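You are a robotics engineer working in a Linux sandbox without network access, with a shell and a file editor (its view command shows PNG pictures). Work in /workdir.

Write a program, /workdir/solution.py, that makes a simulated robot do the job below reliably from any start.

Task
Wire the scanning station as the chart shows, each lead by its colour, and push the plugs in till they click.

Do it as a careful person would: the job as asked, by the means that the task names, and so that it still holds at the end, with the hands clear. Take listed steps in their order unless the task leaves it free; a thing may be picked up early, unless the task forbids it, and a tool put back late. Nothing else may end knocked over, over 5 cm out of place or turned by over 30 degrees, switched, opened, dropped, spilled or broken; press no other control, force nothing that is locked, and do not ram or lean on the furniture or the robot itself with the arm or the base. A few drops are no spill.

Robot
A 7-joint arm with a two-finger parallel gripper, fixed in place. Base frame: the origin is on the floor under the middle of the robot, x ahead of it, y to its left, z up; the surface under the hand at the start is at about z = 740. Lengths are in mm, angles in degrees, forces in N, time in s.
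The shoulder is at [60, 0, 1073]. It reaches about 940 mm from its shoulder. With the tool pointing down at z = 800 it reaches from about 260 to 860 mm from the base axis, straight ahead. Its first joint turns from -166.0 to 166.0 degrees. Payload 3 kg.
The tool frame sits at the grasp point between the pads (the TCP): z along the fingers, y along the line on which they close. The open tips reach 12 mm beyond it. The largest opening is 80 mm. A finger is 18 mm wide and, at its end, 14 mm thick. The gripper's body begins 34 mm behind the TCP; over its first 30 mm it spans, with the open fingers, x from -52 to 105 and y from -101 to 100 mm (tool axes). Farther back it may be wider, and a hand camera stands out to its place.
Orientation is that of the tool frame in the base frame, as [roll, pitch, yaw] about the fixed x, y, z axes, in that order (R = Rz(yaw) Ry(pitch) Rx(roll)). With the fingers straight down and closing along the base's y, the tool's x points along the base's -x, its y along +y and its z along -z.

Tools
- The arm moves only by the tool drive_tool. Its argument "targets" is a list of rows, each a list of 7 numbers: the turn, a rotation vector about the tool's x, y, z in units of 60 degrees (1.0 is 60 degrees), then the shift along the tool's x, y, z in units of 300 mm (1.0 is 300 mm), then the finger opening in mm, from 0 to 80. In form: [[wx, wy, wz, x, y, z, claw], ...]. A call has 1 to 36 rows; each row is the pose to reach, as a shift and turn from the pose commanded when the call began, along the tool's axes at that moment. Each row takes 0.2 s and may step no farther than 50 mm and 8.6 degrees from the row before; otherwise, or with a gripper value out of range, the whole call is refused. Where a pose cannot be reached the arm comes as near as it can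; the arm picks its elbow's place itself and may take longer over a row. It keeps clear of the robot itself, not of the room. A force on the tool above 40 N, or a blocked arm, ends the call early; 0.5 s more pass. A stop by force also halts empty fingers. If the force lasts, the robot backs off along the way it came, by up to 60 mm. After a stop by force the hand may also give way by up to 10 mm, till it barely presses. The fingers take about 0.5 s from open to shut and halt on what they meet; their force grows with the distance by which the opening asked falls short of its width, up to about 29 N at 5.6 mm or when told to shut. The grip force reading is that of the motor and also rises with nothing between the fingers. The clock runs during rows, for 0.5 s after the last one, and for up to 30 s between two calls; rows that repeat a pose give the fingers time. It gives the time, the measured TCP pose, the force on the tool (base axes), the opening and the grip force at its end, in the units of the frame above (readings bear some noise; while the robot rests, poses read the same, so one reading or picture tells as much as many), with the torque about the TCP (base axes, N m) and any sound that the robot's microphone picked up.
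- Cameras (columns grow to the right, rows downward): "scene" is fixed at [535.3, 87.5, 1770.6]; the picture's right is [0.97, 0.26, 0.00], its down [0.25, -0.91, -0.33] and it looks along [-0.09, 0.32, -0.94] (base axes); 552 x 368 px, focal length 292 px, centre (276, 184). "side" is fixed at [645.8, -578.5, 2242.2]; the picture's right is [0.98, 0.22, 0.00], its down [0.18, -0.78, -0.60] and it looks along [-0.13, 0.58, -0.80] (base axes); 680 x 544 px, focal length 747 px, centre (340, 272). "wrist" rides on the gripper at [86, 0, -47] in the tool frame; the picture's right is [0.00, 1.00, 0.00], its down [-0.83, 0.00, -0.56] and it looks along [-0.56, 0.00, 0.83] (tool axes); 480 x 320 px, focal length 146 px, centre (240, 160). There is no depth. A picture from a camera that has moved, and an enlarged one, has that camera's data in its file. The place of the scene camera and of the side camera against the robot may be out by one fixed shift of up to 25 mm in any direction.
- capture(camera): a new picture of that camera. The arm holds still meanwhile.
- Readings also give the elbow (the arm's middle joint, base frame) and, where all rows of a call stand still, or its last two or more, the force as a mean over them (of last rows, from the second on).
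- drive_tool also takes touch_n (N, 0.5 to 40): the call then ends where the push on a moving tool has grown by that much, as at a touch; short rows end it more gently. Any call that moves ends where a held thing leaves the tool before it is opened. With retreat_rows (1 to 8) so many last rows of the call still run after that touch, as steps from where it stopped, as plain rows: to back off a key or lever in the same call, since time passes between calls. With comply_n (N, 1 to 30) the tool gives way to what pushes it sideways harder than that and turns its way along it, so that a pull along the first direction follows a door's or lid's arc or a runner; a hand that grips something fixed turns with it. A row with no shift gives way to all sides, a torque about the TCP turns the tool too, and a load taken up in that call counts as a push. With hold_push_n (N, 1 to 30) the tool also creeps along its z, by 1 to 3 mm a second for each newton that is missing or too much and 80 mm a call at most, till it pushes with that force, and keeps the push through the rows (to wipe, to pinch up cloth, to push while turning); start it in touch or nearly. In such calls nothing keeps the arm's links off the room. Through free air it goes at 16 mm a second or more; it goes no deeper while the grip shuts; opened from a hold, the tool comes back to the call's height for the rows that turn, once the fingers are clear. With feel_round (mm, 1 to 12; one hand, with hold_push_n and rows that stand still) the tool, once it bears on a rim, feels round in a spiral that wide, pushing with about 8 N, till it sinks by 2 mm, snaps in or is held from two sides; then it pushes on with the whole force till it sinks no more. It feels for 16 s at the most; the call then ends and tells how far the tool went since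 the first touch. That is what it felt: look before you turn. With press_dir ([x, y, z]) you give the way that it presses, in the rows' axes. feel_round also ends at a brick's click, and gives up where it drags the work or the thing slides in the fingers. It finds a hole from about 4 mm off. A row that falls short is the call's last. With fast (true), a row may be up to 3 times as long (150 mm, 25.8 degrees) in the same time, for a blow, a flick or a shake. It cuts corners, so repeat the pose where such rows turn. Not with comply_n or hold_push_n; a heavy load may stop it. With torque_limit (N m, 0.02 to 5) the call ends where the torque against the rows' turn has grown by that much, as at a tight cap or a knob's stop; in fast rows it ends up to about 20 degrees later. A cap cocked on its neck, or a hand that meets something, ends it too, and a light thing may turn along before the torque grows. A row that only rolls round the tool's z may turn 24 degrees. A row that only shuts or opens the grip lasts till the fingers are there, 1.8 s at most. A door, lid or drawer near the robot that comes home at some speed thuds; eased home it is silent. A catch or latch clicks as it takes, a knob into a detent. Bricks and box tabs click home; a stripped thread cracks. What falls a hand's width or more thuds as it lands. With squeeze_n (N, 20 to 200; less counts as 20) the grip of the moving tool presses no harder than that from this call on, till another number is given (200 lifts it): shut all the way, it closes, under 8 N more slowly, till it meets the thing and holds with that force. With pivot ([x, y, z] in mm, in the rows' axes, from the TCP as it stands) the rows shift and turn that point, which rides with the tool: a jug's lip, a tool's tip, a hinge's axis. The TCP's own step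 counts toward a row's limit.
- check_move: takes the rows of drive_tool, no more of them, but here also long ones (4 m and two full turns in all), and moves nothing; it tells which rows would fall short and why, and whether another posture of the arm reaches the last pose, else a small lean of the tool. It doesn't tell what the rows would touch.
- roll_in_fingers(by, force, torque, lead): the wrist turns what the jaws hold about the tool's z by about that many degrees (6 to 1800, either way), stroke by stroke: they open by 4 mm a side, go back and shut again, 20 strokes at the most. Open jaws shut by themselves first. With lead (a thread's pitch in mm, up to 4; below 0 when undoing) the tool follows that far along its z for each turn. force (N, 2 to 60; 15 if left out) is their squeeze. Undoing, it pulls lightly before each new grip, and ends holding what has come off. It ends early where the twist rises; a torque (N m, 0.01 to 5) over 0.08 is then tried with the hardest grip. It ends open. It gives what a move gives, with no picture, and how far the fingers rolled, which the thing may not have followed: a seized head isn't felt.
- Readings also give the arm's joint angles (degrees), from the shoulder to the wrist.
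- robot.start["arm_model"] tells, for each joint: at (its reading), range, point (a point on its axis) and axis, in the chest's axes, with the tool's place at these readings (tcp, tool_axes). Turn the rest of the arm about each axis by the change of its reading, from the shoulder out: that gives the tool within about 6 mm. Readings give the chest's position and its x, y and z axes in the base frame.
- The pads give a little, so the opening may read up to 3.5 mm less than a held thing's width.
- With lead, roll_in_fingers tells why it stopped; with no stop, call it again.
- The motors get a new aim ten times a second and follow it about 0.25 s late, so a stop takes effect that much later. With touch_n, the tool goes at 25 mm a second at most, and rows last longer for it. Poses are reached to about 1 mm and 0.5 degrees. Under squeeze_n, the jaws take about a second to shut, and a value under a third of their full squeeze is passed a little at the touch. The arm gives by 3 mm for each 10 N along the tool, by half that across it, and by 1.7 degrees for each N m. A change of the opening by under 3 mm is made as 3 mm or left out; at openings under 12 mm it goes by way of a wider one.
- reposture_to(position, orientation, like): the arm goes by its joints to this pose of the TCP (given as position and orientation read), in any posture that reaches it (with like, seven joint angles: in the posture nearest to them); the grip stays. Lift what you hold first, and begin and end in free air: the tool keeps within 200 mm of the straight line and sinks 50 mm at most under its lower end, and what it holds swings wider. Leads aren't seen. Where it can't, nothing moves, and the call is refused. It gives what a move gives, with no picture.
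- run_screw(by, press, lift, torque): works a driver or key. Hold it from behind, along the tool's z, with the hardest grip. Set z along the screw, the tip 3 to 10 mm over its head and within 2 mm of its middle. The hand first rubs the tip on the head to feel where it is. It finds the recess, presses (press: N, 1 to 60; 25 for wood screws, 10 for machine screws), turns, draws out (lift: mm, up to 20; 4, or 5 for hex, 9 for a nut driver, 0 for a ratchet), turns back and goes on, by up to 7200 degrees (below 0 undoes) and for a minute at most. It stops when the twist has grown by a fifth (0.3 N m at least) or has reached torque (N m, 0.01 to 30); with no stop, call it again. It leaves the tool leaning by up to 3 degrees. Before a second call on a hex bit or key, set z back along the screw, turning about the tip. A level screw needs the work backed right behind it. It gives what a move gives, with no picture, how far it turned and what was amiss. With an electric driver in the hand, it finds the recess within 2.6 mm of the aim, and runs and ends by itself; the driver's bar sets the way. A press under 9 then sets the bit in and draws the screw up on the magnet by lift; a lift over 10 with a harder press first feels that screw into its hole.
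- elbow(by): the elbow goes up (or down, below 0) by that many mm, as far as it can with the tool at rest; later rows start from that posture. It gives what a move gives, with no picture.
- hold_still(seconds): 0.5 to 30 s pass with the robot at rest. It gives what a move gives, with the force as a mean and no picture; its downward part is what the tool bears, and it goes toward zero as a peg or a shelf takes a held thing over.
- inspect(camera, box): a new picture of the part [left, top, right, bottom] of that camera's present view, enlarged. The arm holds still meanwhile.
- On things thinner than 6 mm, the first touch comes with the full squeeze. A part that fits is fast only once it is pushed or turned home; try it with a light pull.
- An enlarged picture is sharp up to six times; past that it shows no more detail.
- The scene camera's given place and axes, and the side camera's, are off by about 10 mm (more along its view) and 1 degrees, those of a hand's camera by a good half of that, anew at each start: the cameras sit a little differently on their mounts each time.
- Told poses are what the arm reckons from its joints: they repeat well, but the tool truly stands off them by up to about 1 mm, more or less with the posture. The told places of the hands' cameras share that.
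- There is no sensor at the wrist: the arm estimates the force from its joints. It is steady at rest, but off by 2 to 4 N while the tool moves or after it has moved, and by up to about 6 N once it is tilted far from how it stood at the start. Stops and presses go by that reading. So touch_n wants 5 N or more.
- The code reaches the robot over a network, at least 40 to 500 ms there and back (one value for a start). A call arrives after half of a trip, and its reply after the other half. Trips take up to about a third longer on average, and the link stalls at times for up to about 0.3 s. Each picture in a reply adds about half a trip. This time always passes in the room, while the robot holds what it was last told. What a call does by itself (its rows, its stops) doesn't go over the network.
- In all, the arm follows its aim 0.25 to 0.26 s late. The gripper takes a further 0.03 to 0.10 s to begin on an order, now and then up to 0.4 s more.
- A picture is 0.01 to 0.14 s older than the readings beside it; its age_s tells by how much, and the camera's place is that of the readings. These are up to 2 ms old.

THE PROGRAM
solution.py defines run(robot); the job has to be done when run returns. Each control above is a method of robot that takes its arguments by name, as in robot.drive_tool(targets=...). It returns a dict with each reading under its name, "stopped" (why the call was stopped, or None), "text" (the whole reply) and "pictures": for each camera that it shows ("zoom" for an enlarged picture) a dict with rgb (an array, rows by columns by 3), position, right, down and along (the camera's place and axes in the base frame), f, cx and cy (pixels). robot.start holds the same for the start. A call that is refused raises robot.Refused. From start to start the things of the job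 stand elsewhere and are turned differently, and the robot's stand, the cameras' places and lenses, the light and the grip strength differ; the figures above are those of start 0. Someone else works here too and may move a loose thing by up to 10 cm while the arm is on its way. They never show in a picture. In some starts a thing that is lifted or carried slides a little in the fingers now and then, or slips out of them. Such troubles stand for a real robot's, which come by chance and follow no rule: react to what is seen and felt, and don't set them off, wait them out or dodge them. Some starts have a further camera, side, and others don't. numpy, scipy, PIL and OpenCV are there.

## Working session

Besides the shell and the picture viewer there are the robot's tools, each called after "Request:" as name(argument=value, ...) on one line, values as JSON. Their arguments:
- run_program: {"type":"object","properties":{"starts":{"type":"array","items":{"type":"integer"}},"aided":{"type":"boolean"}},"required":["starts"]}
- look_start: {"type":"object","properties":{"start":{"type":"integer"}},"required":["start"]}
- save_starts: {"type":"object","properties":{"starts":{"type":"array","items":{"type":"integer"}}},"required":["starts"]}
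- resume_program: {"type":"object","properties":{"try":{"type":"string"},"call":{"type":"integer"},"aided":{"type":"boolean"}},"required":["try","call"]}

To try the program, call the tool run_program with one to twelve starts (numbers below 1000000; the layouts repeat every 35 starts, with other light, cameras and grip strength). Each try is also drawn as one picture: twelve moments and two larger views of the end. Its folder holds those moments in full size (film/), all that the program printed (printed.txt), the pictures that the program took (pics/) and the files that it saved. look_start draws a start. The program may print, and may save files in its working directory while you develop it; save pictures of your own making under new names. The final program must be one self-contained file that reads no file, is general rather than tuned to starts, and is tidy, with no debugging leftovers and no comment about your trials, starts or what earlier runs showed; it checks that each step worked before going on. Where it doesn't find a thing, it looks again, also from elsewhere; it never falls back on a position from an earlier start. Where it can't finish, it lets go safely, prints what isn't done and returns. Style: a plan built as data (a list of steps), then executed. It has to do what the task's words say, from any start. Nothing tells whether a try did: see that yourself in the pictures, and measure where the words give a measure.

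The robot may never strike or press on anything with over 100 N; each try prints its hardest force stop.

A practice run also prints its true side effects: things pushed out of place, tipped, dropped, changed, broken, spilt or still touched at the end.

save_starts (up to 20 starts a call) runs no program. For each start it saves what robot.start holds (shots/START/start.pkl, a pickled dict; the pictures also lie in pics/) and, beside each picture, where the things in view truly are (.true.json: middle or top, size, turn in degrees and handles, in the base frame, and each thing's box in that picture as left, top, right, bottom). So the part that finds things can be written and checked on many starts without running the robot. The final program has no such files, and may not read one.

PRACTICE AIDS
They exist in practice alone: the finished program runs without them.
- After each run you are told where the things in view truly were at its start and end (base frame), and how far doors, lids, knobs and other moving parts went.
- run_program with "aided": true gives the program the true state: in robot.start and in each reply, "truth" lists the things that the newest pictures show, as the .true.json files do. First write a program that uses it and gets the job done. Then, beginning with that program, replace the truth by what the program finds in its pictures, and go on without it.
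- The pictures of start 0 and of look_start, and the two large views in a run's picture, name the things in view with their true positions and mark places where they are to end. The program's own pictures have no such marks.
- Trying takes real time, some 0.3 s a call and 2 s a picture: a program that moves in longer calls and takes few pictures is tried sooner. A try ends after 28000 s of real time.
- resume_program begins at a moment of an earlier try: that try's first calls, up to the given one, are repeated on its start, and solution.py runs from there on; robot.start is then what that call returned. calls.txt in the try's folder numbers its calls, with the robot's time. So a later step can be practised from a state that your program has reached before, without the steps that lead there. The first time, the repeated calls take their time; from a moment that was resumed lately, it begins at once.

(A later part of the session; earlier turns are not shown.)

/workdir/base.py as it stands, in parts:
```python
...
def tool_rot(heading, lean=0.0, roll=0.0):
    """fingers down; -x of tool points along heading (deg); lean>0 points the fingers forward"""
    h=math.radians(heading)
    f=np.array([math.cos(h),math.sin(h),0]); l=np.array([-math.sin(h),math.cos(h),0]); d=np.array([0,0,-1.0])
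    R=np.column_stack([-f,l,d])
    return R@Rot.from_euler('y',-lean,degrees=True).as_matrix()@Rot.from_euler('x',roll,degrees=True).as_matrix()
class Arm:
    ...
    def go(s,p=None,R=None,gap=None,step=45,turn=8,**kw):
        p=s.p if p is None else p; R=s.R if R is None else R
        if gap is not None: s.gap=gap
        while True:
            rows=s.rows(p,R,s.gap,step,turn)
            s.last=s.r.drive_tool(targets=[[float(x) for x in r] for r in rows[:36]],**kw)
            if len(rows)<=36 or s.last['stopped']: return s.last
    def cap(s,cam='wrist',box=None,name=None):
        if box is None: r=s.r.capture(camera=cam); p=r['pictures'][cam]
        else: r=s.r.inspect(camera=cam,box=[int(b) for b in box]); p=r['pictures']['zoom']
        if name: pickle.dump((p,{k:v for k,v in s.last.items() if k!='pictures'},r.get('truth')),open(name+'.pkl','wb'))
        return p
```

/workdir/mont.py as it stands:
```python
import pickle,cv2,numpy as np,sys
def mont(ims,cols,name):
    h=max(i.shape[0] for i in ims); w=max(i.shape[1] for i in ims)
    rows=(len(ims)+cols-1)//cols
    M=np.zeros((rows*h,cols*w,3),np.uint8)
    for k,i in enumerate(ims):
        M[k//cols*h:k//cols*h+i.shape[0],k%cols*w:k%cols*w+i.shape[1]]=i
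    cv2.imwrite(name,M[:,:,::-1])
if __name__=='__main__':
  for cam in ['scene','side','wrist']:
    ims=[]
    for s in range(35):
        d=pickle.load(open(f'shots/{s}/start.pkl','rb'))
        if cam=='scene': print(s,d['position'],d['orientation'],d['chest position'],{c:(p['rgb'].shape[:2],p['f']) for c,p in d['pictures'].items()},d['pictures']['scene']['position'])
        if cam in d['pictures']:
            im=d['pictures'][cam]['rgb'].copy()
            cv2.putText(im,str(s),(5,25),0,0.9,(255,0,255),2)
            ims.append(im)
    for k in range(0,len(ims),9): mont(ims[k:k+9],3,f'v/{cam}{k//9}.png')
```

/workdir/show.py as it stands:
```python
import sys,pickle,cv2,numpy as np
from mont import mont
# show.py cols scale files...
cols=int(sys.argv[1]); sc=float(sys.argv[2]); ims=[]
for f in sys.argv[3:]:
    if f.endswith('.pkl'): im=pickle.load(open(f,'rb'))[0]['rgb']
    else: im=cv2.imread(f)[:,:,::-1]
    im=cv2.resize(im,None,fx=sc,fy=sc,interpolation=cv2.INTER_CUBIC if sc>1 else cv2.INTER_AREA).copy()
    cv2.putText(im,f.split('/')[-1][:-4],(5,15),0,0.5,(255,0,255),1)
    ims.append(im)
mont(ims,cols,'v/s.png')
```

View /workdir/v/s.png

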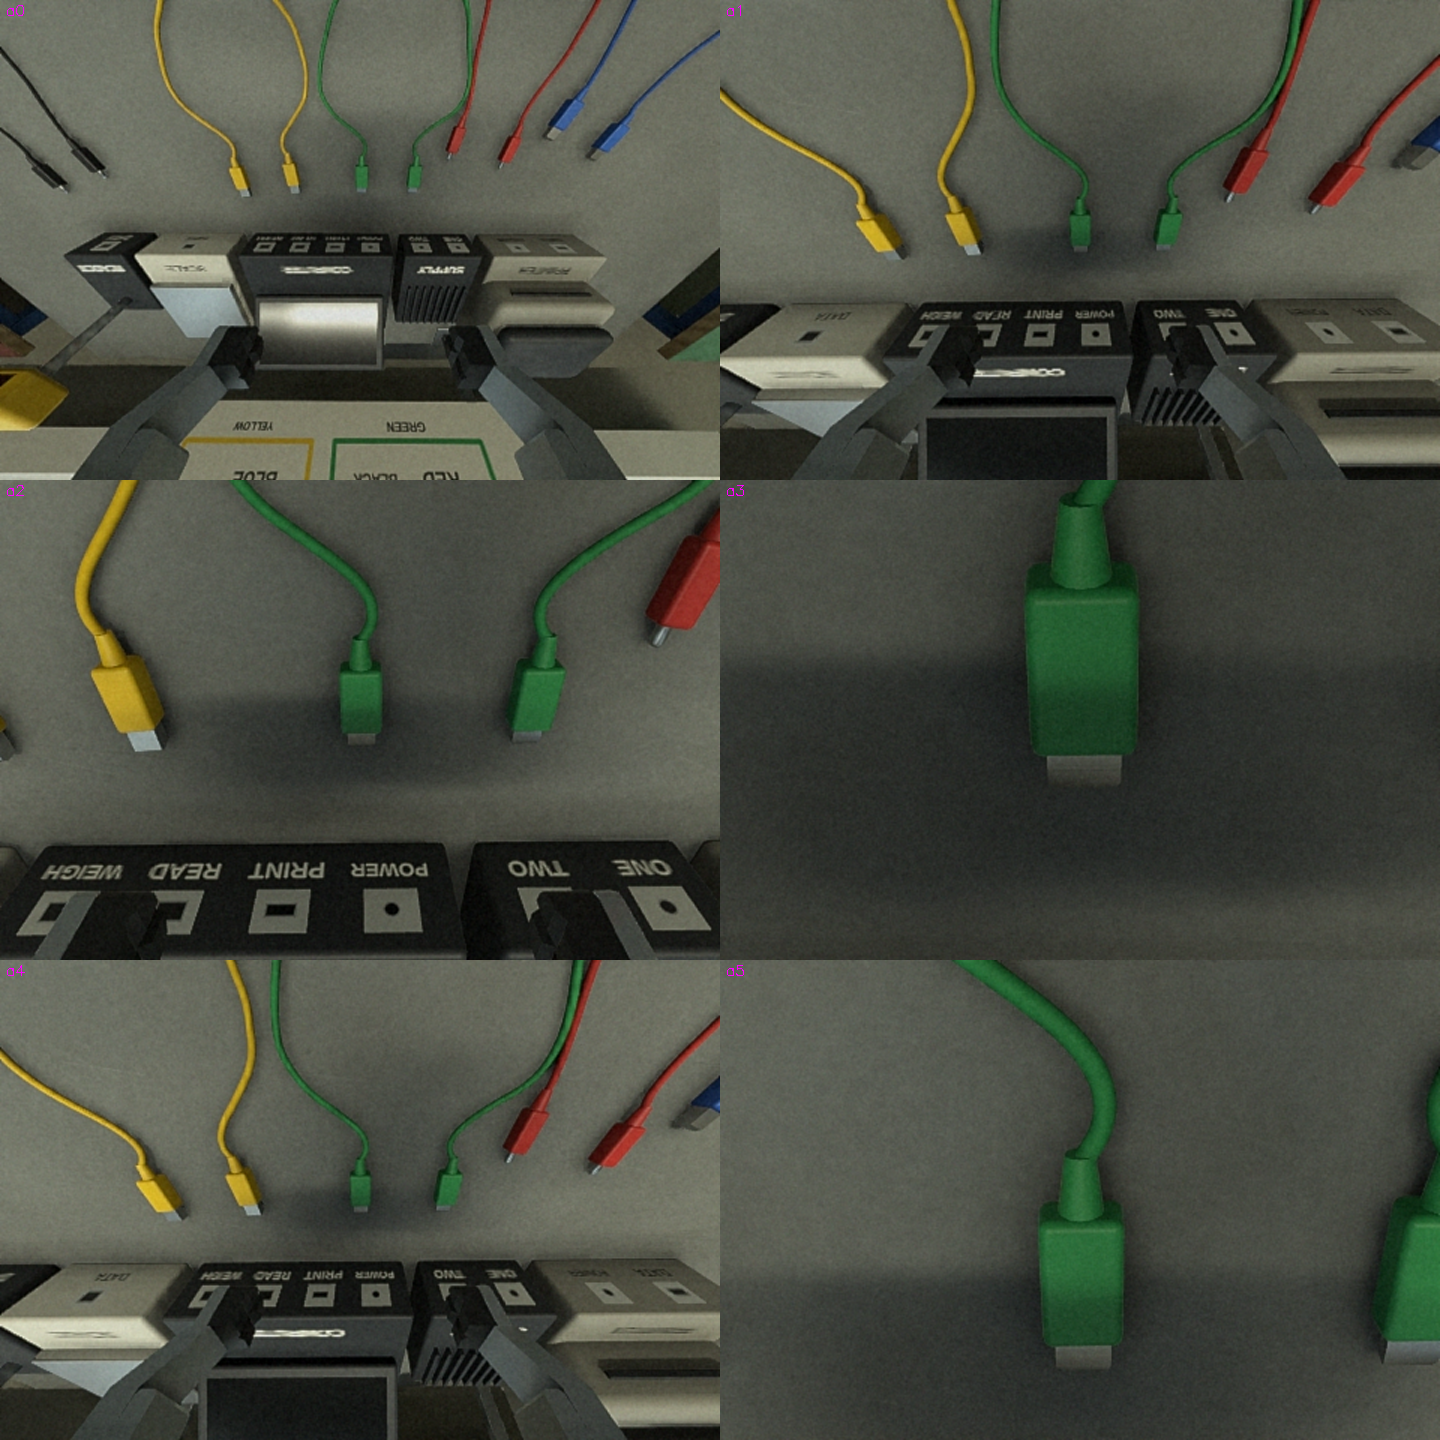

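```bash
cd /workdir; cat > geo.py <<'E'
import pickle,numpy as np,cv2
def L(f): return pickle.load(open(f,'rb'))
def ray(p,u,v):
    d=p['along']+p['right']*(u-p['cx'])/p['f']+p['down']*(v-p['cy'])/p['f']; return d/np.linalg.norm(d)
def onz(p,u,v,z):
    d=ray(p,u,v); return p['position']+d*(z-p['position'][2])/d[2]
def proj(p,X):
    d=np.asarray(X,float)-p['position']; z=d@p['along']
    return np.stack([p['cx']+p['f']*(d@p['right'])/z,p['cy']+p['f']*(d@p['down'])/z],-1)
def tri(obs):
    A=np.zeros((3,3));b=np.zeros(3)
    for p,u,v in obs:
        d=ray(p,u,v); M=np.eye(3)-np.outer(d,d); A+=M; b+=M@p['position']
    return np.linalg.solve(A,b)
E
python3 -c "
from geo import *
p=L('runs/004_start0/a2.pkl')[0]
print(onz(p,42/1.5,(843-480)/1.5,740),onz(p,443/1.5,(843-480)/1.5,740))
p=L('runs/004_start0/a0.pkl')[0]
for u in [98,155,245,252,388,398,465,475,590]: print(onz(p,u/1.5,233/1.5,740))
"
cat > e1.py <<'E'
def run(robot):
    a=Arm(robot)
    h=44.5
    f=np.array([math.cos(math.radians(h)),math.sin(math.radians(h)),0]); l=np.array([-f[1],f[0],0])
    R=tool_rot(h)
    o=np.array([450,500,0.])
    a.go(o-f*60+[0,0,900],R)
    for i,s in enumerate([280,220,140,80,20,-40,-100,-180,-280]):
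        a.go(o-f*35+l*s+[0,0,800],R)
        a.cap(name=f'b{i}')
        a.cap(box=[180,170,300,250],name=f'c{i}')
    a.go(o-f*60+[0,0,950],R)
E
cat base.py e1.py > solution.py
```

```text
[586.12360512 380.35287121 740.        ] [425.88436193 543.94195291 740.        ]
[770.6779725  198.03338365 740.        ]
[702.21774144 265.42793776 740.        ]
[594.39043067 371.57676925 740.        ]
[586.01757015 379.81929476 740.        ]
[423.73594262 539.57478723 740.        ]
[411.83275448 551.292686   740.        ]
[332.18450235 629.70110436 740.        ]
[320.31207037 641.38872574 740.        ]
[184.06506051 775.5148649  740.        ]
```

```bash
cd /workdir; sed -i 's/\[280,220,140,80,20,-40,-100,-180,-280\]/[320,260,180,130,10,-40,-90,-140,-260,-390]/; s/o-f\*35+l\*s/o-f*45+l*s/' e1.py; cat base.py e1.py > solution.py
```

```text
(no output)
```

Request:
run_program(starts=[0], aided=true)

```text
start 0: the program ran to its end; ended at 21 s after 32 calls; force stops 0; side effects: none; picture: runs/005_start0/film.png
truly, at the start (base frame, mm): red lead middle [152.0, 448.0, 743.0]; red plug middle [224.0, 546.0, 746.0], turned -54.0 degrees; red plug middle [266.0, 488.0, 746.0], turned -54.0 degrees; black lead middle [602.0, 50.0, 743.0]; black plug middle [623.0, 169.0, 746.0], turned -28.0 degrees; black plug middle [687.0, 135.0, 746.0], turned -28.0 degrees; green lead middle [275.0, 380.0, 743.0]; green plug middle [331.0, 488.0, 746.0], turned -44.0 degrees; green plug middle [382.0, 438.0, 746.0], turned -45.0 degrees; yellow lead middle [399.0, 257.0, 743.0]; yellow plug middle [448.0, 370.0, 747.0], turned -41.0 degrees; yellow plug middle [503.0, 323.0, 747.0], turned -41.0 degrees; blue lead middle [41.0, 538.0, 742.0]; blue plug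 middle [131.0, 621.0, 747.0], turned -65.0 degrees; blue plug middle [162.0, 556.0, 747.0], turned -65.0 degrees
truly, at the end (base frame, mm): red lead middle [152.0, 448.0, 743.0]; red plug middle [224.0, 546.0, 746.0], turned -54.0 degrees; red plug middle [266.0, 488.0, 746.0], turned -54.0 degrees; black lead middle [602.0, 50.0, 743.0]; black plug middle [623.0, 169.0, 746.0], turned -28.0 degrees; black plug middle [687.0, 135.0, 746.0], turned -28.0 degrees; green lead middle [275.0, 380.0, 743.0]; green plug middle [331.0, 488.0, 746.0], turned -44.0 degrees; green plug middle [382.0, 438.0, 746.0], turned -45.0 degrees; yellow lead middle [399.0, 257.0, 743.0]; yellow plug middle [448.0, 370.0, 747.0], turned -41.0 degrees; yellow plug middle [503.0, 323.0, 747.0], turned -41.0 degrees; blue lead middle [41.0, 538.0, 742.0]; blue plug middle [131.0, 621.0, 747.0], turned -65.0 degrees; blue plug middle [162.0, 556.0, 747.0], turned -65.0 degrees
```

```bash
cd /workdir; python3 show.py 4 1 runs/005_start0/c[0-9].pkl runs/005_start0/b[05].pkl
```

```text
(no output)
```

View /workdir/v/s.png

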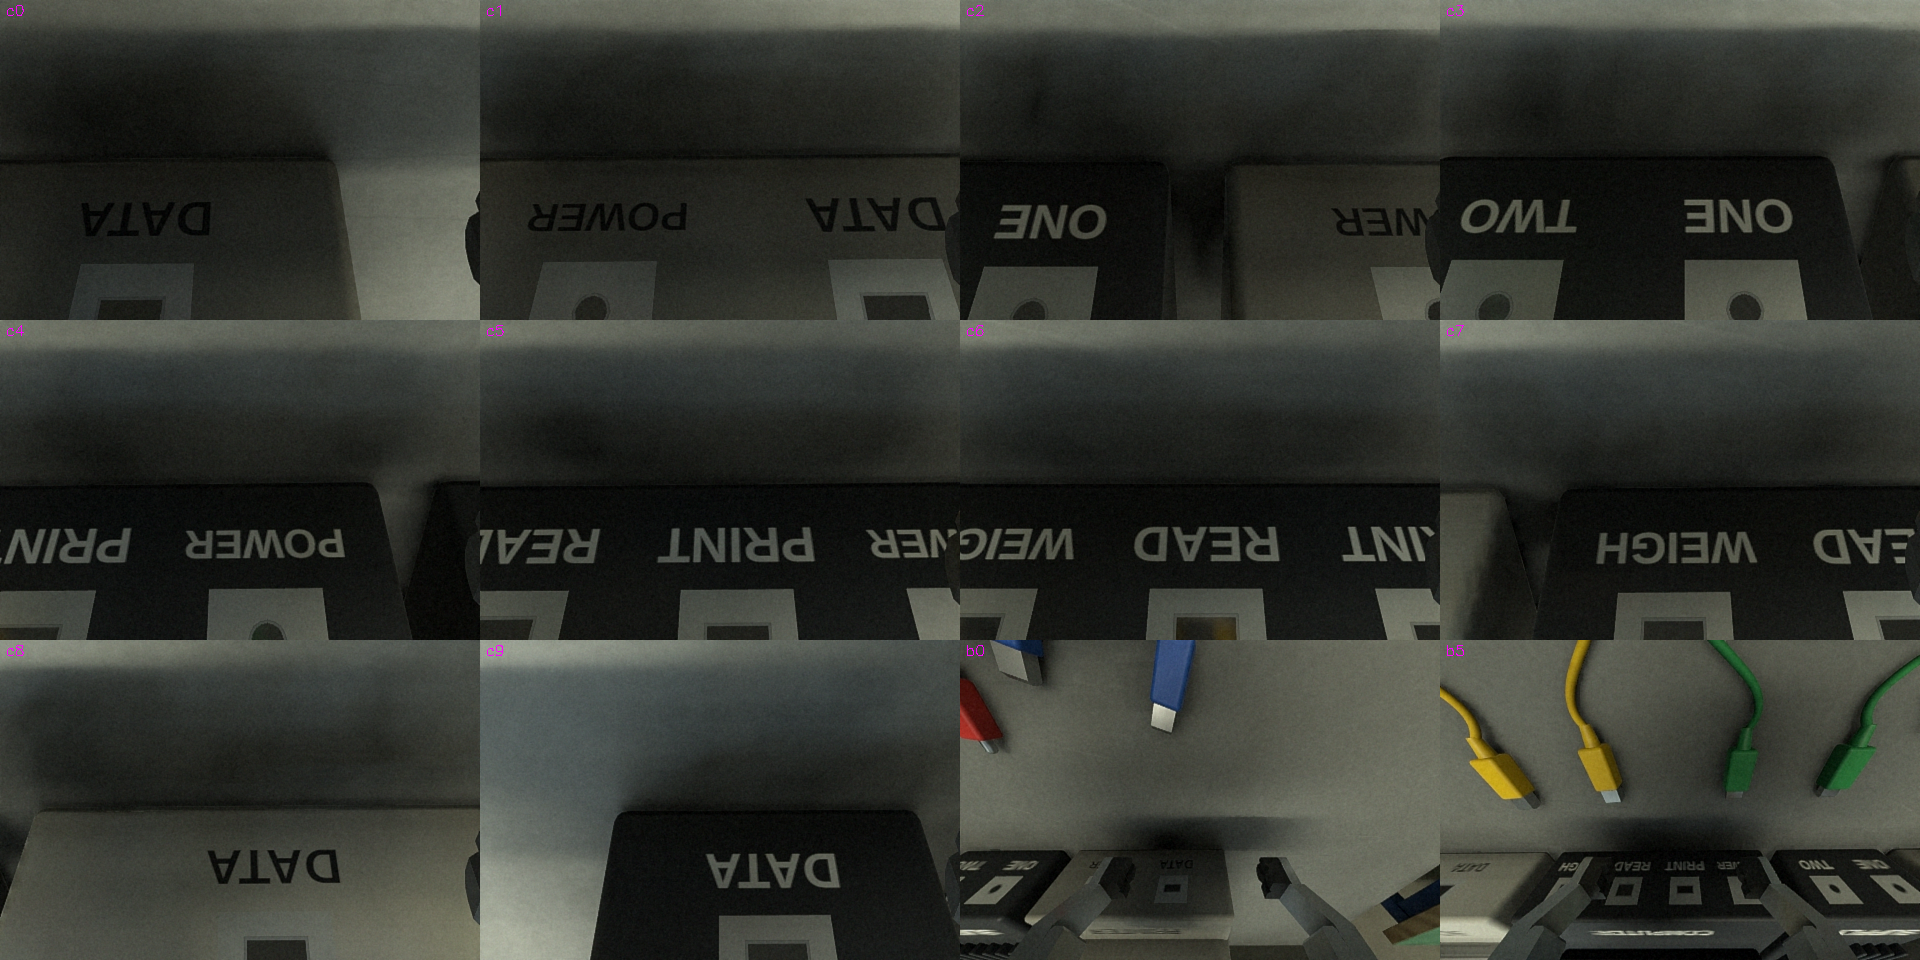

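```bash
cd /workdir; cat >> base.py <<'E'
def project(p,X):
    d=np.asarray(X,float)-p['position']; z=d@p['along']
    return np.stack([p['cx']+p['f']*(d@p['right'])/z,p['cy']+p['f']*(d@p['down'])/z],-1)
CAM_P=np.array([86.7,-0.3,-47.4]); 
def cam_now(a):
    R=a.R; c,s=0.8265,0.5628
    return dict(position=a.p+R@CAM_P,right=R[:,1],down=R@[-c,0,-s],along=R@[-s,0,c],f=145.6,cx=240,cy=160)
def zoom_at(a,X,w=81,name=None):
    u,v=project(cam_now(a),X); h=w*2//3
    u=int(np.clip(u-w/2,0,480-w)); v=int(np.clip(v-h/2,0,320-h))
    return a.cap(box=[u,v,u+w,v+h],name=name)
E
cat > e1.py <<'E'
def run(robot):
    a=Arm(robot)
    h=44.5
    f=np.array([math.cos(math.radians(h)),math.sin(math.radians(h)),0]); l=np.array([-f[1],f[0],0])
    R=tool_rot(h)
    o=np.array([450,500,0.])
    a.go(o-f*60+[0,0,900],R)
    for i,s in enumerate([312,252,163,110,8,-42,-90,-138,-252,-385]):
        a.go(o-f*75+l*s+[0,0,795],R)
        zoom_at(a,o+f*12+l*s+[0,0,775],name=f'b{i}')
    for i,s in list(enumerate([312,252,163,110,8,-42,-90,-138,-252,-385]))[::-1]:
        a.go(o-f*35+l*s+[0,0,830],R)
        zoom_at(a,o+f*12+l*s+[0,0,775],name=f'c{i}')
    a.go(o-f*100+[0,0,900],R)
    # plugs from the side / front
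    for i,(x,y,hd) in enumerate([(382,438,45),(503,323,49),(266,488,36),(162,556,25)]):
        g=np.array([math.cos(math.radians(hd)),math.sin(math.radians(hd)),0])
        X=np.array([x,y,746.])
        a.go(X+[0,0,110],tool_rot(hd+100))
        a.go(X+[0,0,25]+g*10,tool_rot(hd+100))
        zoom_at(a,X+g*5,w=120,name=f'd{i}')
        a.go(X+[0,0,110])
    a.go(o-f*60+[0,0,950],R)
E
cat base.py e1.py > solution.py
```

```text
(no output)
```

Request:
run_program(starts=[0], aided=true)

```text
start 0: the program ran to its end; ended at 56 s after 59 calls; force stops 0; side effects: none; picture: runs/006_start0/film.png
truly, at the start (base frame, mm): red lead middle [152.0, 448.0, 743.0]; red plug middle [224.0, 546.0, 746.0], turned -54.0 degrees; red plug middle [266.0, 488.0, 746.0], turned -54.0 degrees; black lead middle [602.0, 50.0, 743.0]; black plug middle [623.0, 169.0, 746.0], turned -28.0 degrees; black plug middle [687.0, 135.0, 746.0], turned -28.0 degrees; green lead middle [275.0, 380.0, 743.0]; green plug middle [331.0, 488.0, 746.0], turned -44.0 degrees; green plug middle [382.0, 438.0, 746.0], turned -45.0 degrees; yellow lead middle [399.0, 257.0, 743.0]; yellow plug middle [448.0, 370.0, 747.0], turned -41.0 degrees; yellow plug middle [503.0, 323.0, 747.0], turned -41.0 degrees; blue lead middle [41.0, 538.0, 742.0]; blue plug middle [131.0, 621.0, 747.0], turned -65.0 degrees; blue plug middle [162.0, 556.0, 747.0], turned -65.0 degrees
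truly, at the end (base frame, mm): red lead middle [152.0, 448.0, 743.0]; red plug middle [224.0, 546.0, 746.0], turned -54.0 degrees; red plug middle [266.0, 488.0, 746.0], turned -54.0 degrees; black lead middle [602.0, 50.0, 743.0]; black plug middle [623.0, 169.0, 746.0], turned -28.0 degrees; black plug middle [687.0, 135.0, 746.0], turned -28.0 degrees; green lead middle [275.0, 380.0, 743.0]; green plug middle [331.0, 488.0, 746.0], turned -44.0 degrees; green plug middle [382.0, 438.0, 746.0], turned -45.0 degrees; yellow lead middle [399.0, 257.0, 743.0]; yellow plug middle [448.0, 370.0, 747.0], turned -41.0 degrees; yellow plug middle [503.0, 323.0, 747.0], turned -41.0 degrees; blue lead middle [41.0, 538.0, 742.0]; blue plug middle [131.0, 621.0, 747.0], turned -65.0 degrees; blue plug middle [162.0, 556.0, 747.0], turned -65.0 degrees
```

```bash
cd /workdir; python3 show.py 5 0.8 runs/006_start0/[bc][0-9].pkl runs/006_start0/d?.pkl
```

```text
(no output)
```

View /workdir/v/s.png

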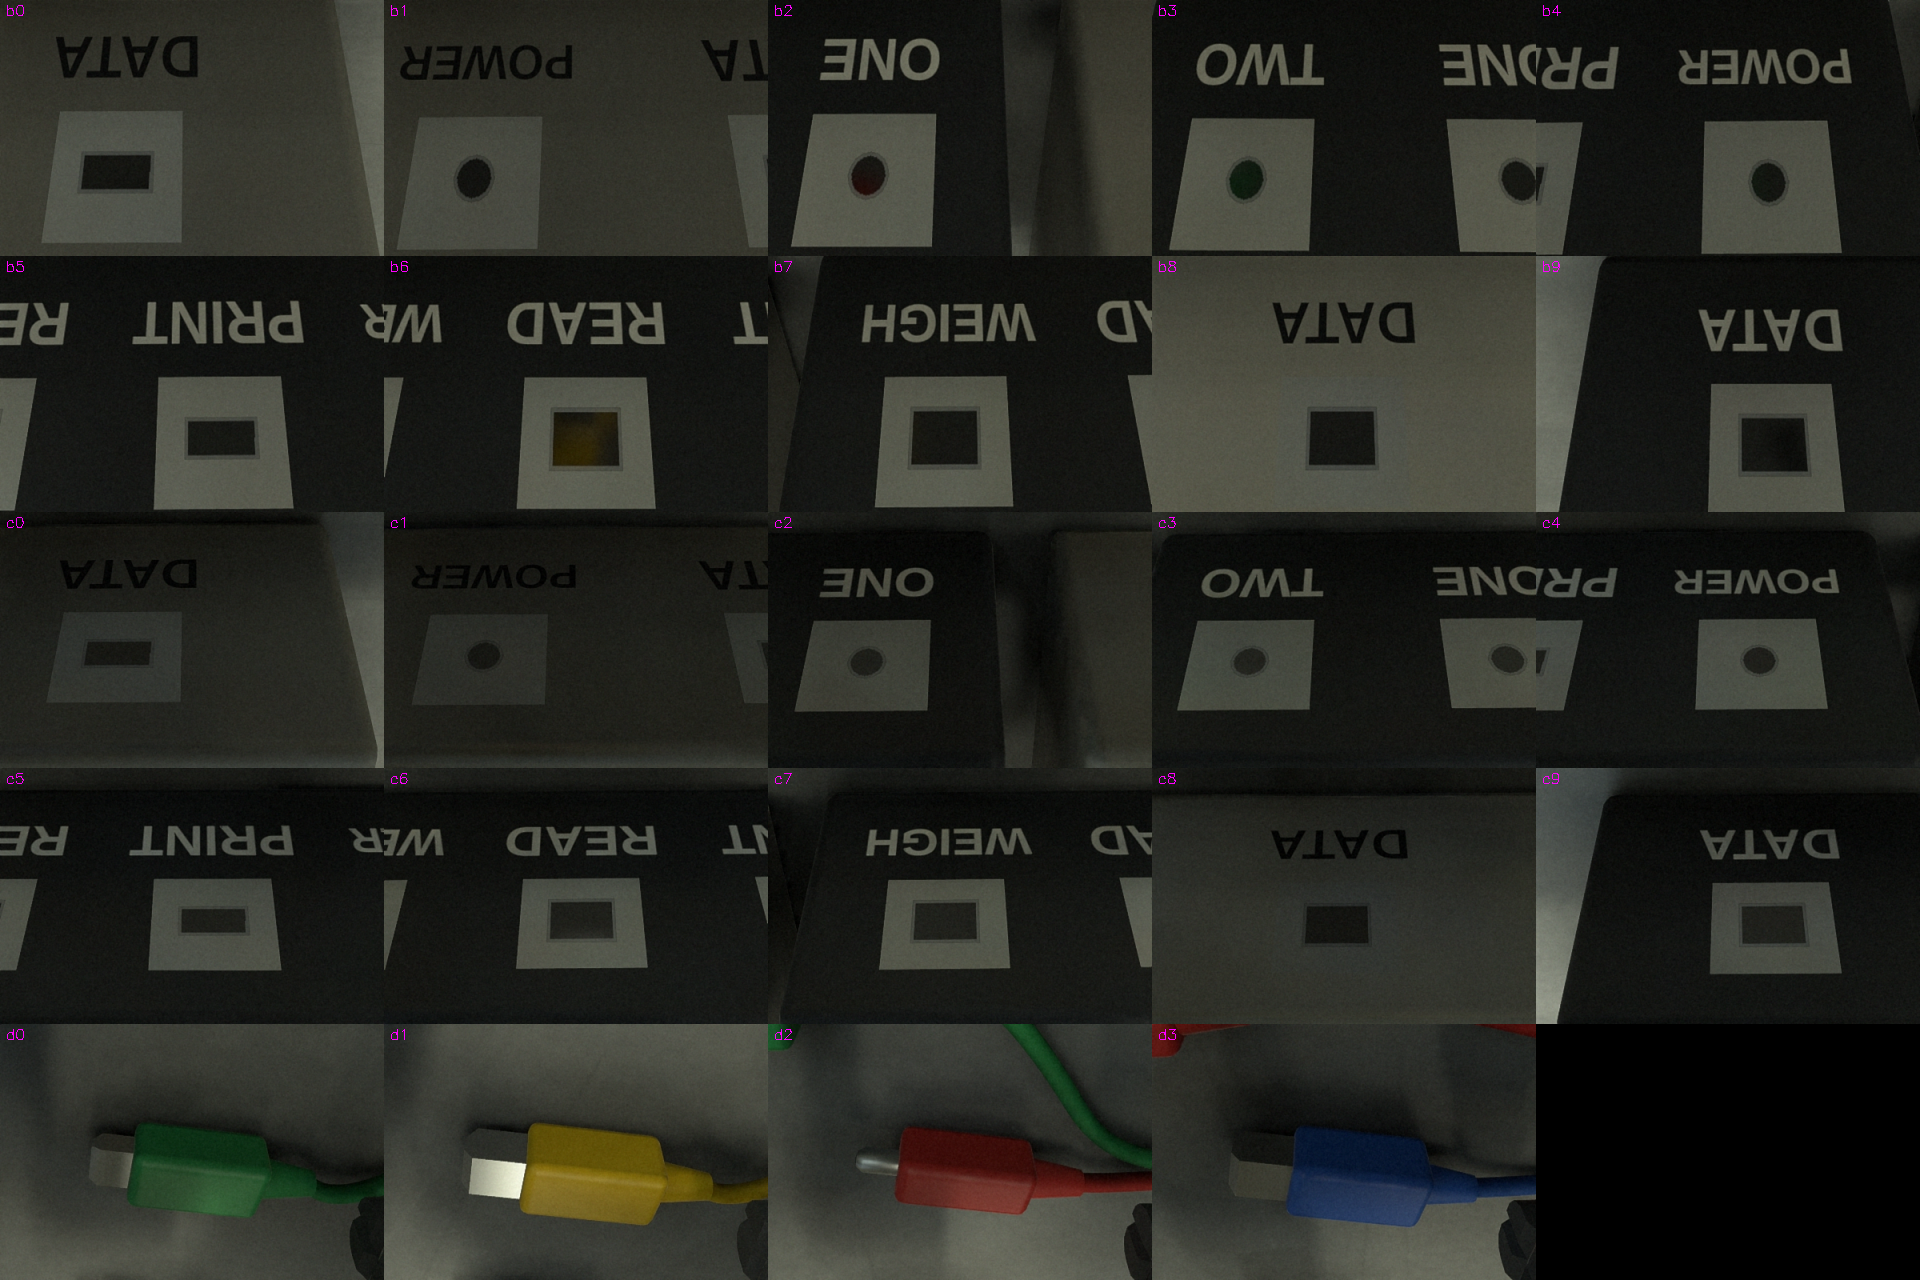

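```bash
cd /workdir; ls -la --time-style=full-iso runs/006_start0 | awk '{print $7,$9}' | sed -n '1,6p;28,36p'; cat > m1.py <<'E'
from geo import *
from scipy.optimize import least_squares
from scipy.spatial.transform import Rotation as Rot
seeds={'b':[(115,172),(90,178),(100,175),(94,180),(232,182),(221,182),(202,183),(176,182),(190,182),(238,188)],
'c':[(117,141),(100,143),(99,150),(97,149),(223,148),(213,152),(197,152),(177,153),(184,157),(237,157)]}
h=np.radians(44.5); f=np.array([np.cos(h),np.sin(h),0]); l=np.array([-f[1],f[0],0])
for i in range(10):
    obs=[];bl=[]
    for k in 'bc':
        p=L(f'runs/006_start0/{k}{i}.pkl')[0]
        g=cv2.GaussianBlur(p['rgb'].astype(np.float32)[:,:,2]*0.5+p['rgb'][:,:,1]*0.5,(0,0),1.5)
        u,v=[int(x/0.8) for x in seeds[k][i]]
        ring=g[v-(45 if k=='b' else 33),u]; th=(g[v,u]+ring)/2
        n,lab=cv2.connectedComponents((g<th).astype(np.uint8)); m=lab==lab[v,u]
        ys,xs=np.nonzero(m); obs.append((p,xs.mean()+.5,ys.mean()+.5)); bl.append((p,xs,ys))
        n,lab=cv2.connectedComponents((g>(ring+g[v-(90 if k=='b' else 62),u])/2).astype(np.uint8)); m=lab==lab[v-(45 if k=='b' else 33),u]
        ys,xs=np.nonzero(m); bl.append((p,xs,ys))
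    X=tri(obs); s=''
    for p,xs,ys in bl:
        d=p['along']+np.outer((xs+.5-p['cx'])/p['f'],p['right'])+np.outer((ys+.5-p['cy'])/p['f'],p['down'])
        P=p['position']+d*(((X-p['position'])@f)/(d@f))[:,None]
        s+=f" [{np.ptp(P@l):.1f}x{np.ptp(P[:,2]):.1f}]"
    print(i,X.round(1),round(X@f,1),round(X@l,1),s)
E
python3 m1.py
```

```text
 
18:00:31.231271493 .
17:59:49.183269956 ..
17:59:52.765326598 b0.pkl
17:59:54.085724709 b1.pkl
17:59:55.113753588 b2.pkl
18:00:25.086064761 d3.pkl
18:00:31.223271493 film
00:00:00.000000000 film.png
18:00:25.078888762 pics
17:59:49.472636964 printed.txt
17:59:49.188500951 solution.py
0 [241.6 712.1 787.5] 671.4 338.6  [13.6x5.8] [26.2x22.0] [13.4x5.7] [26.4x22.0]
1 [286.8 665.3 788.1] 670.9 273.5  [6.8x6.5] [26.1x21.9] [6.7x6.6] [26.1x21.7]
2 [348.5 602.2 788.6] 670.6 185.3  [6.6x6.4] [25.8x21.8] [6.6x6.5] [25.7x21.7]
3 [386.6 564.4 788.5] 671.3 131.6  [6.8x6.5] [25.9x21.9] [6.5x6.2] [25.8x21.8]
4 [440.5 511.8 788.1] 672.9 56.3  [6.7x6.5] [26.0x22.0] [6.7x6.4] [26.0x21.7]
5 [478.9 476.8 786.9] 675.7 4.4  [13.5x5.8] [26.5x22.3] [13.7x5.7] [26.5x22.1]
6 [513.8 438.3 788.2] 673.7 -47.5  [13.3x9.1] [26.0x21.9] [13.1x9.0] [26.0x21.8]
7 [550.4 401.2 788.3] 673.8 -99.6  [13.1x9.0] [25.9x21.9] [13.0x9.0] [25.9x21.9]
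8 [629.6 322.1 788.3] 674.9 -211.6  [13.1x9.0] [82.3x25.0] [13.0x9.1] [86.3x39.0]
9 [718.3 236.5 787.6] 678.1 -334.8  [13.2x9.2] [26.4x21.9] [13.2x9.2] [26.4x22.1]
```

```bash
cd /workdir; cat > e1.py <<'E'
def run(robot):
    a=Arm(robot)
    h=44.5
    f=np.array([math.cos(math.radians(h)),math.sin(math.radians(h)),0]); l=np.array([-f[1],f[0],0])
    R=tool_rot(h)
    o=np.array([450,500,0.])
    cp,cR=a.p,a.R
    def mv(p,R,**kw):
        nonlocal cp,cR
        d=cR.T@(p-cp); w=Rot.from_matrix(cR.T@R).as_rotvec(degrees=True)
        n=max(1,math.ceil(np.linalg.norm(d)/45),math.ceil(np.linalg.norm(w)/8))
        a.last=robot.drive_tool(targets=[[*map(float,w*k/n/60),*map(float,d*k/n/300),80.] for k in range(1,n+1)],**kw)
        cp,cR=p,R
        e=a.p-p
        print(a.last['clock'],np.round([e@f,e@l,e[2]],2),Rot.from_matrix(R.T@a.R).as_rotvec(degrees=True).round(2),a.last['wrist_force'],a.last['stopped'])
    mv(o-f*60+[0,0,900],R)
    c=o-l*40+[0,0,788]
    k=0
    for dl,df,z,dh,le,ro in [(0,-80,830,0,0,0),(0,-80,830,35,0,0),(0,-80,830,-35,0,0),(0,-150,900,0,0,0),(60,-60,800,0,0,0),(-60,-60,800,0,0,0),(0,-80,850,0,25,0),(0,-100,850,0,-15,0),(0,-80,880,0,0,20),(0,-80,880,0,0,-20)]:
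        mv(o+f*df+l*(dl-40)+[0,0,z],tool_rot(h+dh,le,ro))
        a.cap(name=f'w{k}')
        for j,s in enumerate([16,-36,-88,-140]):
            zoom_at(a,o+f*2+l*s+[0,0,788],name=f'z{k}_{j}')
        k+=1
    p=o-f*60+[0,0,800]
    mv(p,R); mv(p,R); mv(p,R)
    for d in [l*1,l*1,l*1,-l,-l,-l,[0,0,1],[0,0,1],[0,0,-1],[0,0,-1],f*10,f*10,-f*10,l*.3,l*.3,l*.3]:
        p=p+d; mv(p,R)
    mv(p+[0,0,150],R)
E
cat base.py e1.py > solution.py
```

```text
(no output)
```

Request:
run_program(starts=[0])

```text
start 0: the program ran to its end; ended at 44 s after 81 calls; force stops 0; side effects: none; picture: runs/007_start0/film.png
truly, at the start (base frame, mm): red lead middle [152.0, 448.0, 743.0]; red plug middle [224.0, 546.0, 746.0], turned -54.0 degrees; red plug middle [266.0, 488.0, 746.0], turned -54.0 degrees; black lead middle [602.0, 50.0, 743.0]; black plug middle [623.0, 169.0, 746.0], turned -28.0 degrees; black plug middle [687.0, 135.0, 746.0], turned -28.0 degrees; green lead middle [275.0, 380.0, 743.0]; green plug middle [331.0, 488.0, 746.0], turned -44.0 degrees; green plug middle [382.0, 438.0, 746.0], turned -45.0 degrees; yellow lead middle [399.0, 257.0, 743.0]; yellow plug middle [448.0, 370.0, 747.0], turned -41.0 degrees; yellow plug middle [503.0, 323.0, 747.0], turned -41.0 degrees; blue lead middle [41.0, 538.0, 742.0]; blue plug middle [131.0, 621.0, 747.0], turned -65.0 degrees; blue plug middle [162.0, 556.0, 747.0], turned -65.0 degrees
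truly, at the end (base frame, mm): red lead middle [152.0, 448.0, 743.0]; red plug middle [224.0, 546.0, 746.0], turned -54.0 degrees; red plug middle [266.0, 488.0, 746.0], turned -54.0 degrees; black lead middle [602.0, 50.0, 743.0]; black plug middle [623.0, 169.0, 746.0], turned -28.0 degrees; black plug middle [687.0, 135.0, 746.0], turned -28.0 degrees; green lead middle [275.0, 380.0, 743.0]; green plug middle [331.0, 488.0, 746.0], turned -44.0 degrees; green plug middle [382.0, 438.0, 746.0], turned -45.0 degrees; yellow lead middle [399.0, 257.0, 743.0]; yellow plug middle [448.0, 370.0, 747.0], turned -41.0 degrees; yellow plug middle [503.0, 323.0, 747.0], turned -41.0 degrees; blue lead middle [41.0, 538.0, 742.0]; blue plug middle [131.0, 621.0, 747.0], turned -65.0 degrees; blue plug middle [162.0, 556.0, 747.0], turned -65.0 degrees
1.8 [-0.24 -0.53  0.4 ] [-0.1  0.2 -0.2] [-1.2, -1.1, -0.6] None
2.8 [-0.69  0.26 -0.4 ] [-0.1  0.1  0. ] [0.2, -0.1, -0.5] None
5.3 [0.16 0.13 0.3 ] [-0.1 -0.2 -0.1] [-0.9, -1.3, 0.1] None
8.6 [-0.76 -0.23  0.  ] [-0.2 -0.   0.2] [0.6, 0.1, 0.1] None
11.1 [-0.55 -0.06 -0.4 ] [-0.3  0.  -0.1] [0.6, -0.4, -0.1] None
13.4 [-0.14 -0.3   0.  ] [ 0.1  0.1 -0. ] [-0.6, -0.4, 0.2] None
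15.4 [-0.15  0.12  0.7 ] [-0.1 -0.1 -0.1] [-1.4, 0.4, 0.7] None
17.7 [0.3  0.13 0.2 ] [ 0.06 -0.1  -0.09] [0.1, 0.6, 0.6] None
20.2 [-0.13  0.02  0.9 ] [ 0.17 -0.1   0.1 ] [1.4, -1.2, 0.5] None
22.5 [0.37 0.2  0.5 ] [ 0.2  -0.15  0.16] [-0.9, -0.4, -1.8] None
24.9 [-0.2   0.34 -0.3 ] [ 0.2  -0.15 -0.16] [0.3, -1.0, -0.5] None
27.0 [ 0.47 -0.66  0.3 ] [-0.   0.1  0.3] [0.2, -0.5, 0.5] None
27.8 [ 0.11 -0.31  0.  ] [-0.1 -0.   0.2] [-0.1, -0.9, 0.6] None
28.6 [ 0.11 -0.31 -0.1 ] [0.  0.  0.2] [-0.1, -0.9, 0.6] None
29.5 [-0.26  0.17 -0.1 ] [0.  0.  0.2] [-0.2, -0.5, 0.5] None
30.3 [ 0.37  0.24 -0.1 ] [0.  0.  0.2] [0.5, -0.1, -0.4] None
31.1 [-0.21  0.51 -0.5 ] [0.  0.  0.3] [0.8, -0.2, 0.1] None
31.9 [ 0.09 -0.05 -0.1 ] [-0.1 -0.   0.2] [0.1, -1.4, -0.6] None
32.8 [-0.19 -0.04 -0.2 ] [-0.1 -0.   0.2] [-0.5, -1.0, -0.9] None
33.6 [ 0.18 -0.24 -0.1 ] [-0.1 -0.   0.2] [-0.7, 0.3, 0.5] None
34.4 [ 0.04 -0.38  0.1 ] [0.  0.  0.2] [-1.4, 0.5, 0.6] None
35.3 [ 0.18 -0.1  -0.1 ] [-0.1 -0.   0.2] [-0.2, -0.3, -0.4] None
36.1 [ 0.04 -0.24 -0.3 ] [0.  0.  0.2] [-0.5, -0.2, 0.0] None
37.0 [ 0.18 -0.1  -0.2 ] [-0.1 -0.   0.2] [-0.8, -1.8, -0.6] None
37.8 [-0.27 -0.51  0.1 ] [0.  0.  0.2] [0.3, -0.8, -1.1] None
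38.6 [-0.16 -0.07  0.  ] [-0.   0.1  0.2] [-1.6, -2.3, 0.1] None
39.4 [ 0.08 -0.01  0.  ] [-0.1 -0.1  0.2] [1.6, -0.5, -0.1] None
40.2 [ 0.15 -0.52 -0.2 ] [0.  0.  0.2] [1.7, -0.4, 0.0] None
41.0 [ 0.57  0.03 -0.3 ] [0.  0.  0.2] [0.6, -0.4, -0.2] None
41.9 [ 0.57 -0.27 -0.2 ] [-0.1 -0.   0.2] [0.6, -0.4, -0.1] None
43.5 [ 0.07 -0.2   0.2 ] [ 0.  -0.1  0.3] [-0.3, -1.5, 0.8] None
```

```bash
cd /workdir; cat > m2.py <<'E'
from geo import *
from scipy.optimize import least_squares
from scipy.spatial.transform import Rotation as Rot
HOLE={'round':(6.6,6.6),'flat':(13.4,5.8),'sq':(13.1,9.0)}
kinds=['flat','round','round','round','round','flat','sq','sq','sq','sq']
def template(kind,res,dark):
    W,H=(32,28) if dark else (23,19)
    ss=4
    a=(np.arange(int(W/res)*ss)+.5)/ss*res-int(W/res)*res/2; b=(np.arange(int(H/res)*ss)+.5)/ss*res-int(H/res)*res/2
    A,B=np.meshgrid(a,b); w,h=HOLE[kind]
    d=np.hypot(A,B)-w/2 if kind=='round' else np.maximum(abs(A)-w/2,abs(B)-h/2)
    T=np.where(d<0,.25,np.where(d<.7,.75,1.0)); T[(abs(A)>13)|(abs(B)>11)]=.2
    return cv2.resize(T.astype(np.float32),None,fx=1/ss,fy=1/ss,interpolation=cv2.INTER_AREA)
def find(p,X,l,kind,dark,rng=14,res=.2):
    T=template(kind,res,dark); n=int(rng/res); H,W=T.shape[0]+2*n,T.shape[1]+2*n
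    a=(np.arange(W)-(W-1)/2)*res; b=(np.arange(H)-(H-1)/2)*res
    P=X+a[None,:,None]*l+b[:,None,None]*np.array([0,0,1.])
    uv=(proj(p,P)-.5).astype(np.float32)
    g=p['rgb'].astype(np.float32).mean(2)
    I=cv2.remap(g,uv[...,0],uv[...,1],cv2.INTER_LINEAR,borderMode=cv2.BORDER_REPLICATE)
    C=cv2.matchTemplate(I,T,cv2.TM_CCOEFF_NORMED); y,x=np.unravel_index(C.argmax(),C.shape)
    if min(x,y)<1 or max(x,y)>=2*n: return None,0
    sub=lambda m,c,q:(m-q)/(2*(m-2*c+q))
    Y=X+(x+sub(*C[y,x-1:x+2])-n)*res*l+(y+sub(*C[y-1:y+2,x])-n)*res*np.array([0,0,1.])
    return proj(p,Y),C.max()
def fix(p,c):
    A=np.column_stack([p['right'],p['down'],p['along']]); B=A@Rot.from_rotvec(c[3:6],degrees=True).as_matrix()
    return dict(p,position=p['position']+A@c[:3],right=B[:,0],down=B[:,1],along=B[:,2])
if __name__=='__main__':
  X0=np.array([[241.6,712.1,787.5],[286.8,665.3,788.1],[348.5,602.2,788.6],[386.6,564.4,788.5],[440.5,511.8,788.1],[478.9,476.8,786.9],[513.8,438.3,788.2],[550.4,401.2,788.3],[629.6,322.1,788.3],[718.3,236.5,787.6]])
  h=np.radians(45); l=np.array([-np.sin(h),np.cos(h),0]); c=np.zeros(7)
  files=[(f'runs/007_start0/z{k}_{j}.pkl',4+j) for k in range(10) for j in range(4)]+[(f'runs/006_start0/{k}{i}.pkl',i) for k in 'bc' for i in range(10)]
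  X=X0.copy()
  for it in range(2):
    obs=[]
    for fn,i in files:
        p=L(fn)[0]; uv,sc=find(fix(p,c),X[i],l,kinds[i],i in(2,3,4,5,6,7,9))
        if sc>.85: obs.append((p,i,uv,fn,sc))
        elif it: print('rej',fn,sc)
    def res(v):
        r=[]
        for p,i,uv,_,_ in obs:
            q=fix(p,v[:7]); q['f']=p['f']*(1+v[6]); Y=v[7+3*i:10+3*i]
            r.append((proj(q,Y)-uv)/p['f']*np.linalg.norm(Y-p['position']))
        return np.concatenate(r)
    s=least_squares(res,np.r_[c,X.ravel()],loss='soft_l1',f_scale=.3); c=s.x[:7]; X=s.x[7:].reshape(-1,3)
  print(c.round(3),'rms',s.fun.std())
  for (p,i,uv,fn,sc),r in zip(obs,s.fun.reshape(-1,2)): print(fn[-9:-4],round(float(sc),2),r.round(2),end=' | ')
  print()
  l=X[0]-X[9]; l[2]=0; l/=np.linalg.norm(l); f=np.array([l[1],-l[0],0]); print(np.degrees(np.arctan2(f[1],f[0])))
  for x in X: print(x.round(1),round(x@f,2),round((x-X[5])@l,2))
E
python3 m2.py
```

```text
rej runs/007_start0/z0_3.pkl 0.21318488
rej runs/007_start0/z1_2.pkl 0.6525475
rej runs/007_start0/z2_0.pkl 0.77464306
rej runs/007_start0/z4_2.pkl 0.35371834
rej runs/007_start0/z5_0.pkl 0.7914171
rej runs/007_start0/z5_1.pkl 0.5699281
rej runs/007_start0/z7_3.pkl 0.5928902
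rej runs/007_start0/z8_0.pkl 0.6101897
rej runs/007_start0/z9_3.pkl 0.73140615
rej runs/006_start0/b9.pkl 0.4498728
rej runs/006_start0/c9.pkl 0.26747662
[ 2.963e+00 -1.689e+00  3.530e+00  5.020e-01 -7.700e-02  8.100e-02
 -2.000e-03] rms 0.17323439576264893
/z0_0 0.97 [-0.2   0.31] | /z0_1 0.98 [-0.21  0.21] | /z0_2 0.99 [-0.23  0.27] | /z1_0 0.99 [0.13 0.28] | /z1_1 0.98 [-0.07  0.04] | /z1_3 0.98 [0.11 0.06] | /z2_1 0.93 [ 0.31 -0.25] | /z2_2 0.98 [ 0.1 -0.1] | /z2_3 0.98 [-0.01 -0.08] | /z3_0 0.98 [-0.16 -0.1 ] | /z3_1 0.98 [-0.09 -0.06] | /z3_2 0.98 [-0.02 -0.05] | /z3_3 0.98 [-0.11  0.  ] | /z4_0 0.97 [-0.14 -0.24] | /z4_1 0.9 [-0.09 -0.27] | /z4_3 0.98 [-0.   -0.14] | /z5_2 0.98 [0.01 0.02] | /z5_3 0.95 [-0.14  0.05] | /z6_0 0.99 [-0.08  0.16] | /z6_1 0.98 [-0.02 -0.01] | /z6_2 0.98 [0.05 0.12] | /z6_3 0.98 [0.03 0.17] | /z7_0 0.98 [-0.11 -0.02] | /z7_1 0.98 [-0.03  0.17] | /z7_2 0.98 [0.03 0.02] | /z8_1 0.98 [ 0.16 -0.23] | /z8_2 0.98 [ 0.2  -0.22] | /z8_3 0.97 [ 0.09 -0.18] | /z9_0 0.98 [ 0.1  -0.03] | /z9_1 0.97 [0.04 0.13] | /z9_2 0.91 [-0.01  0.02] | t0/b0 0.99 [-0.28  0.  ] | t0/b1 0.98 [0.05 0.  ] | t0/b2 0.99 [0.3 0. ] | t0/b3 0.99 [0.07 0.  ] | t0/b4 0.99 [ 0.4 -0.1] | t0/b5 0.99 [0.51 0.34] | t0/b6 0.99 [ 0.08 -0.03] | t0/b7 0.98 [0.17 0.05] | t0/b8 0.99 [ 0.06 -0.  ] | t0/c0 0.96 [ 0.4 -0. ] | t0/c1 0.92 [-0.06 -0.  ] | t0/c2 0.97 [-0.45 -0.  ] | t0/c3 0.97 [-0.08 -0.  ] | t0/c4 0.98 [ 0.15 -0.03] | t0/c5 0.97 [-0.31 -0.5 ] | t0/c6 0.97 [-0.2  -0.06] | t0/c7 0.98 [-0.21  0.25] | t0/c8 0.97 [-0.07  0.  ] | 
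129.74286824117638
[239.9 714.2 782.2] 395.83 30.31
[285.2 667.4 782.9] 330.83 25.44
[347.2 604.5 783.4] 242.85 17.96
[385.3 566.7 783.2] 189.42 12.8
[438.9 514.3 782.8] 114.84 5.14
[476.  477.7 782.6] 63.0 0.0
[512.4 440.7 782.8] 11.22 -4.36
[549.4 403.9 782.8] -40.7 -9.24
[628.2 324.3 782.9] -152.24 -18.94
[12696.6 11071.7 17563. ] 395.83 -16169.88
```

```bash
cd /workdir; sed -i 's/i in(2,3,4,5,6,7,9))/i in(2,3,4,5,6,7,9),rng=14)/; s/\[718.3,236.5,787.6\]/[716.3,238.5,784.6]/; s/^    for (p,i,uv,fn,sc),r/    #/' m2.py; python3 - <<'E'
import re
s=open('/workdir/m2.py').read()
s=s.replace("  for (p,i,uv,fn,sc),r in zip","  #for (p,i,uv,fn,sc),r in zip").replace("c=np.zeros(7)","c=np.array([3,-1.7,3.5,.5,0,0,0]); X0[:9]+=[-1.5,2,-5.3]")
open('/workdir/m2.py','w').write(s)
E
python3 m2.py | grep -v rej
```

```text
[ 2.972e+00 -1.702e+00  3.512e+00  4.980e-01 -8.000e-02  8.000e-02
 -2.000e-03] rms 0.1705124425036193

-33.65413993918647
[239.9 714.2 782.2] -196.15 66.03
[285.2 667.4 783. ] -132.47 52.13
[347.2 604.5 783.4] -46.02 34.17
[385.3 566.7 783.2] 6.66 23.84
[438.9 514.3 782.8] 80.33 9.88
[476.  477.7 782.6] 131.48 0.0
[512.4 440.7 782.8] 182.33 -10.63
[549.4 403.9 782.8] 233.49 -20.77
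[628.1 324.3 782.9] 343.14 -43.37
[-2426.3 -3290.4  4187.8] -196.15 -4744.97
```

```bash
cd /workdir; python3 -c "
from m2 import *
for k in 'bc':
    p=L(f'runs/006_start0/{k}9.pkl')[0]; X=np.array([718.3,236.5,787.6]); h=np.radians(45); l=np.array([-np.sin(h),np.cos(h),0])
    print(proj(p,X),find(p,X,l,'sq',True),find(p,X,l,'sq',False))
"; grep -n "X0=" m2.py | cut -c1-50;  python3 m2.py | grep  rej
```

```text
[296.66497161 236.41989388] (array([297.19187109, 235.30563298]), np.float32(0.79140335)) (array([297.23857504, 235.08171813]), np.float32(0.98571))
[297.43191646 195.93633977] (array([296.37803343, 196.70198529]), np.float32(0.9647367)) (array([296.40072399, 195.34628746]), np.float32(0.9722077))
30:  X0=np.array([[241.6,712.1,787.5],[286.8,665.3
rej runs/007_start0/z0_3.pkl 0.21308821
rej runs/007_start0/z1_2.pkl 0.6515583
rej runs/007_start0/z2_0.pkl 0.77329195
rej runs/007_start0/z4_2.pkl 0.35394847
rej runs/007_start0/z5_0.pkl 0.7913985
rej runs/007_start0/z5_1.pkl 0.5708881
rej runs/007_start0/z7_3.pkl 0.5954117
rej runs/007_start0/z8_0.pkl 0.60917306
rej runs/007_start0/z9_3.pkl 0.7318554
rej runs/006_start0/b9.pkl 0.7834
```

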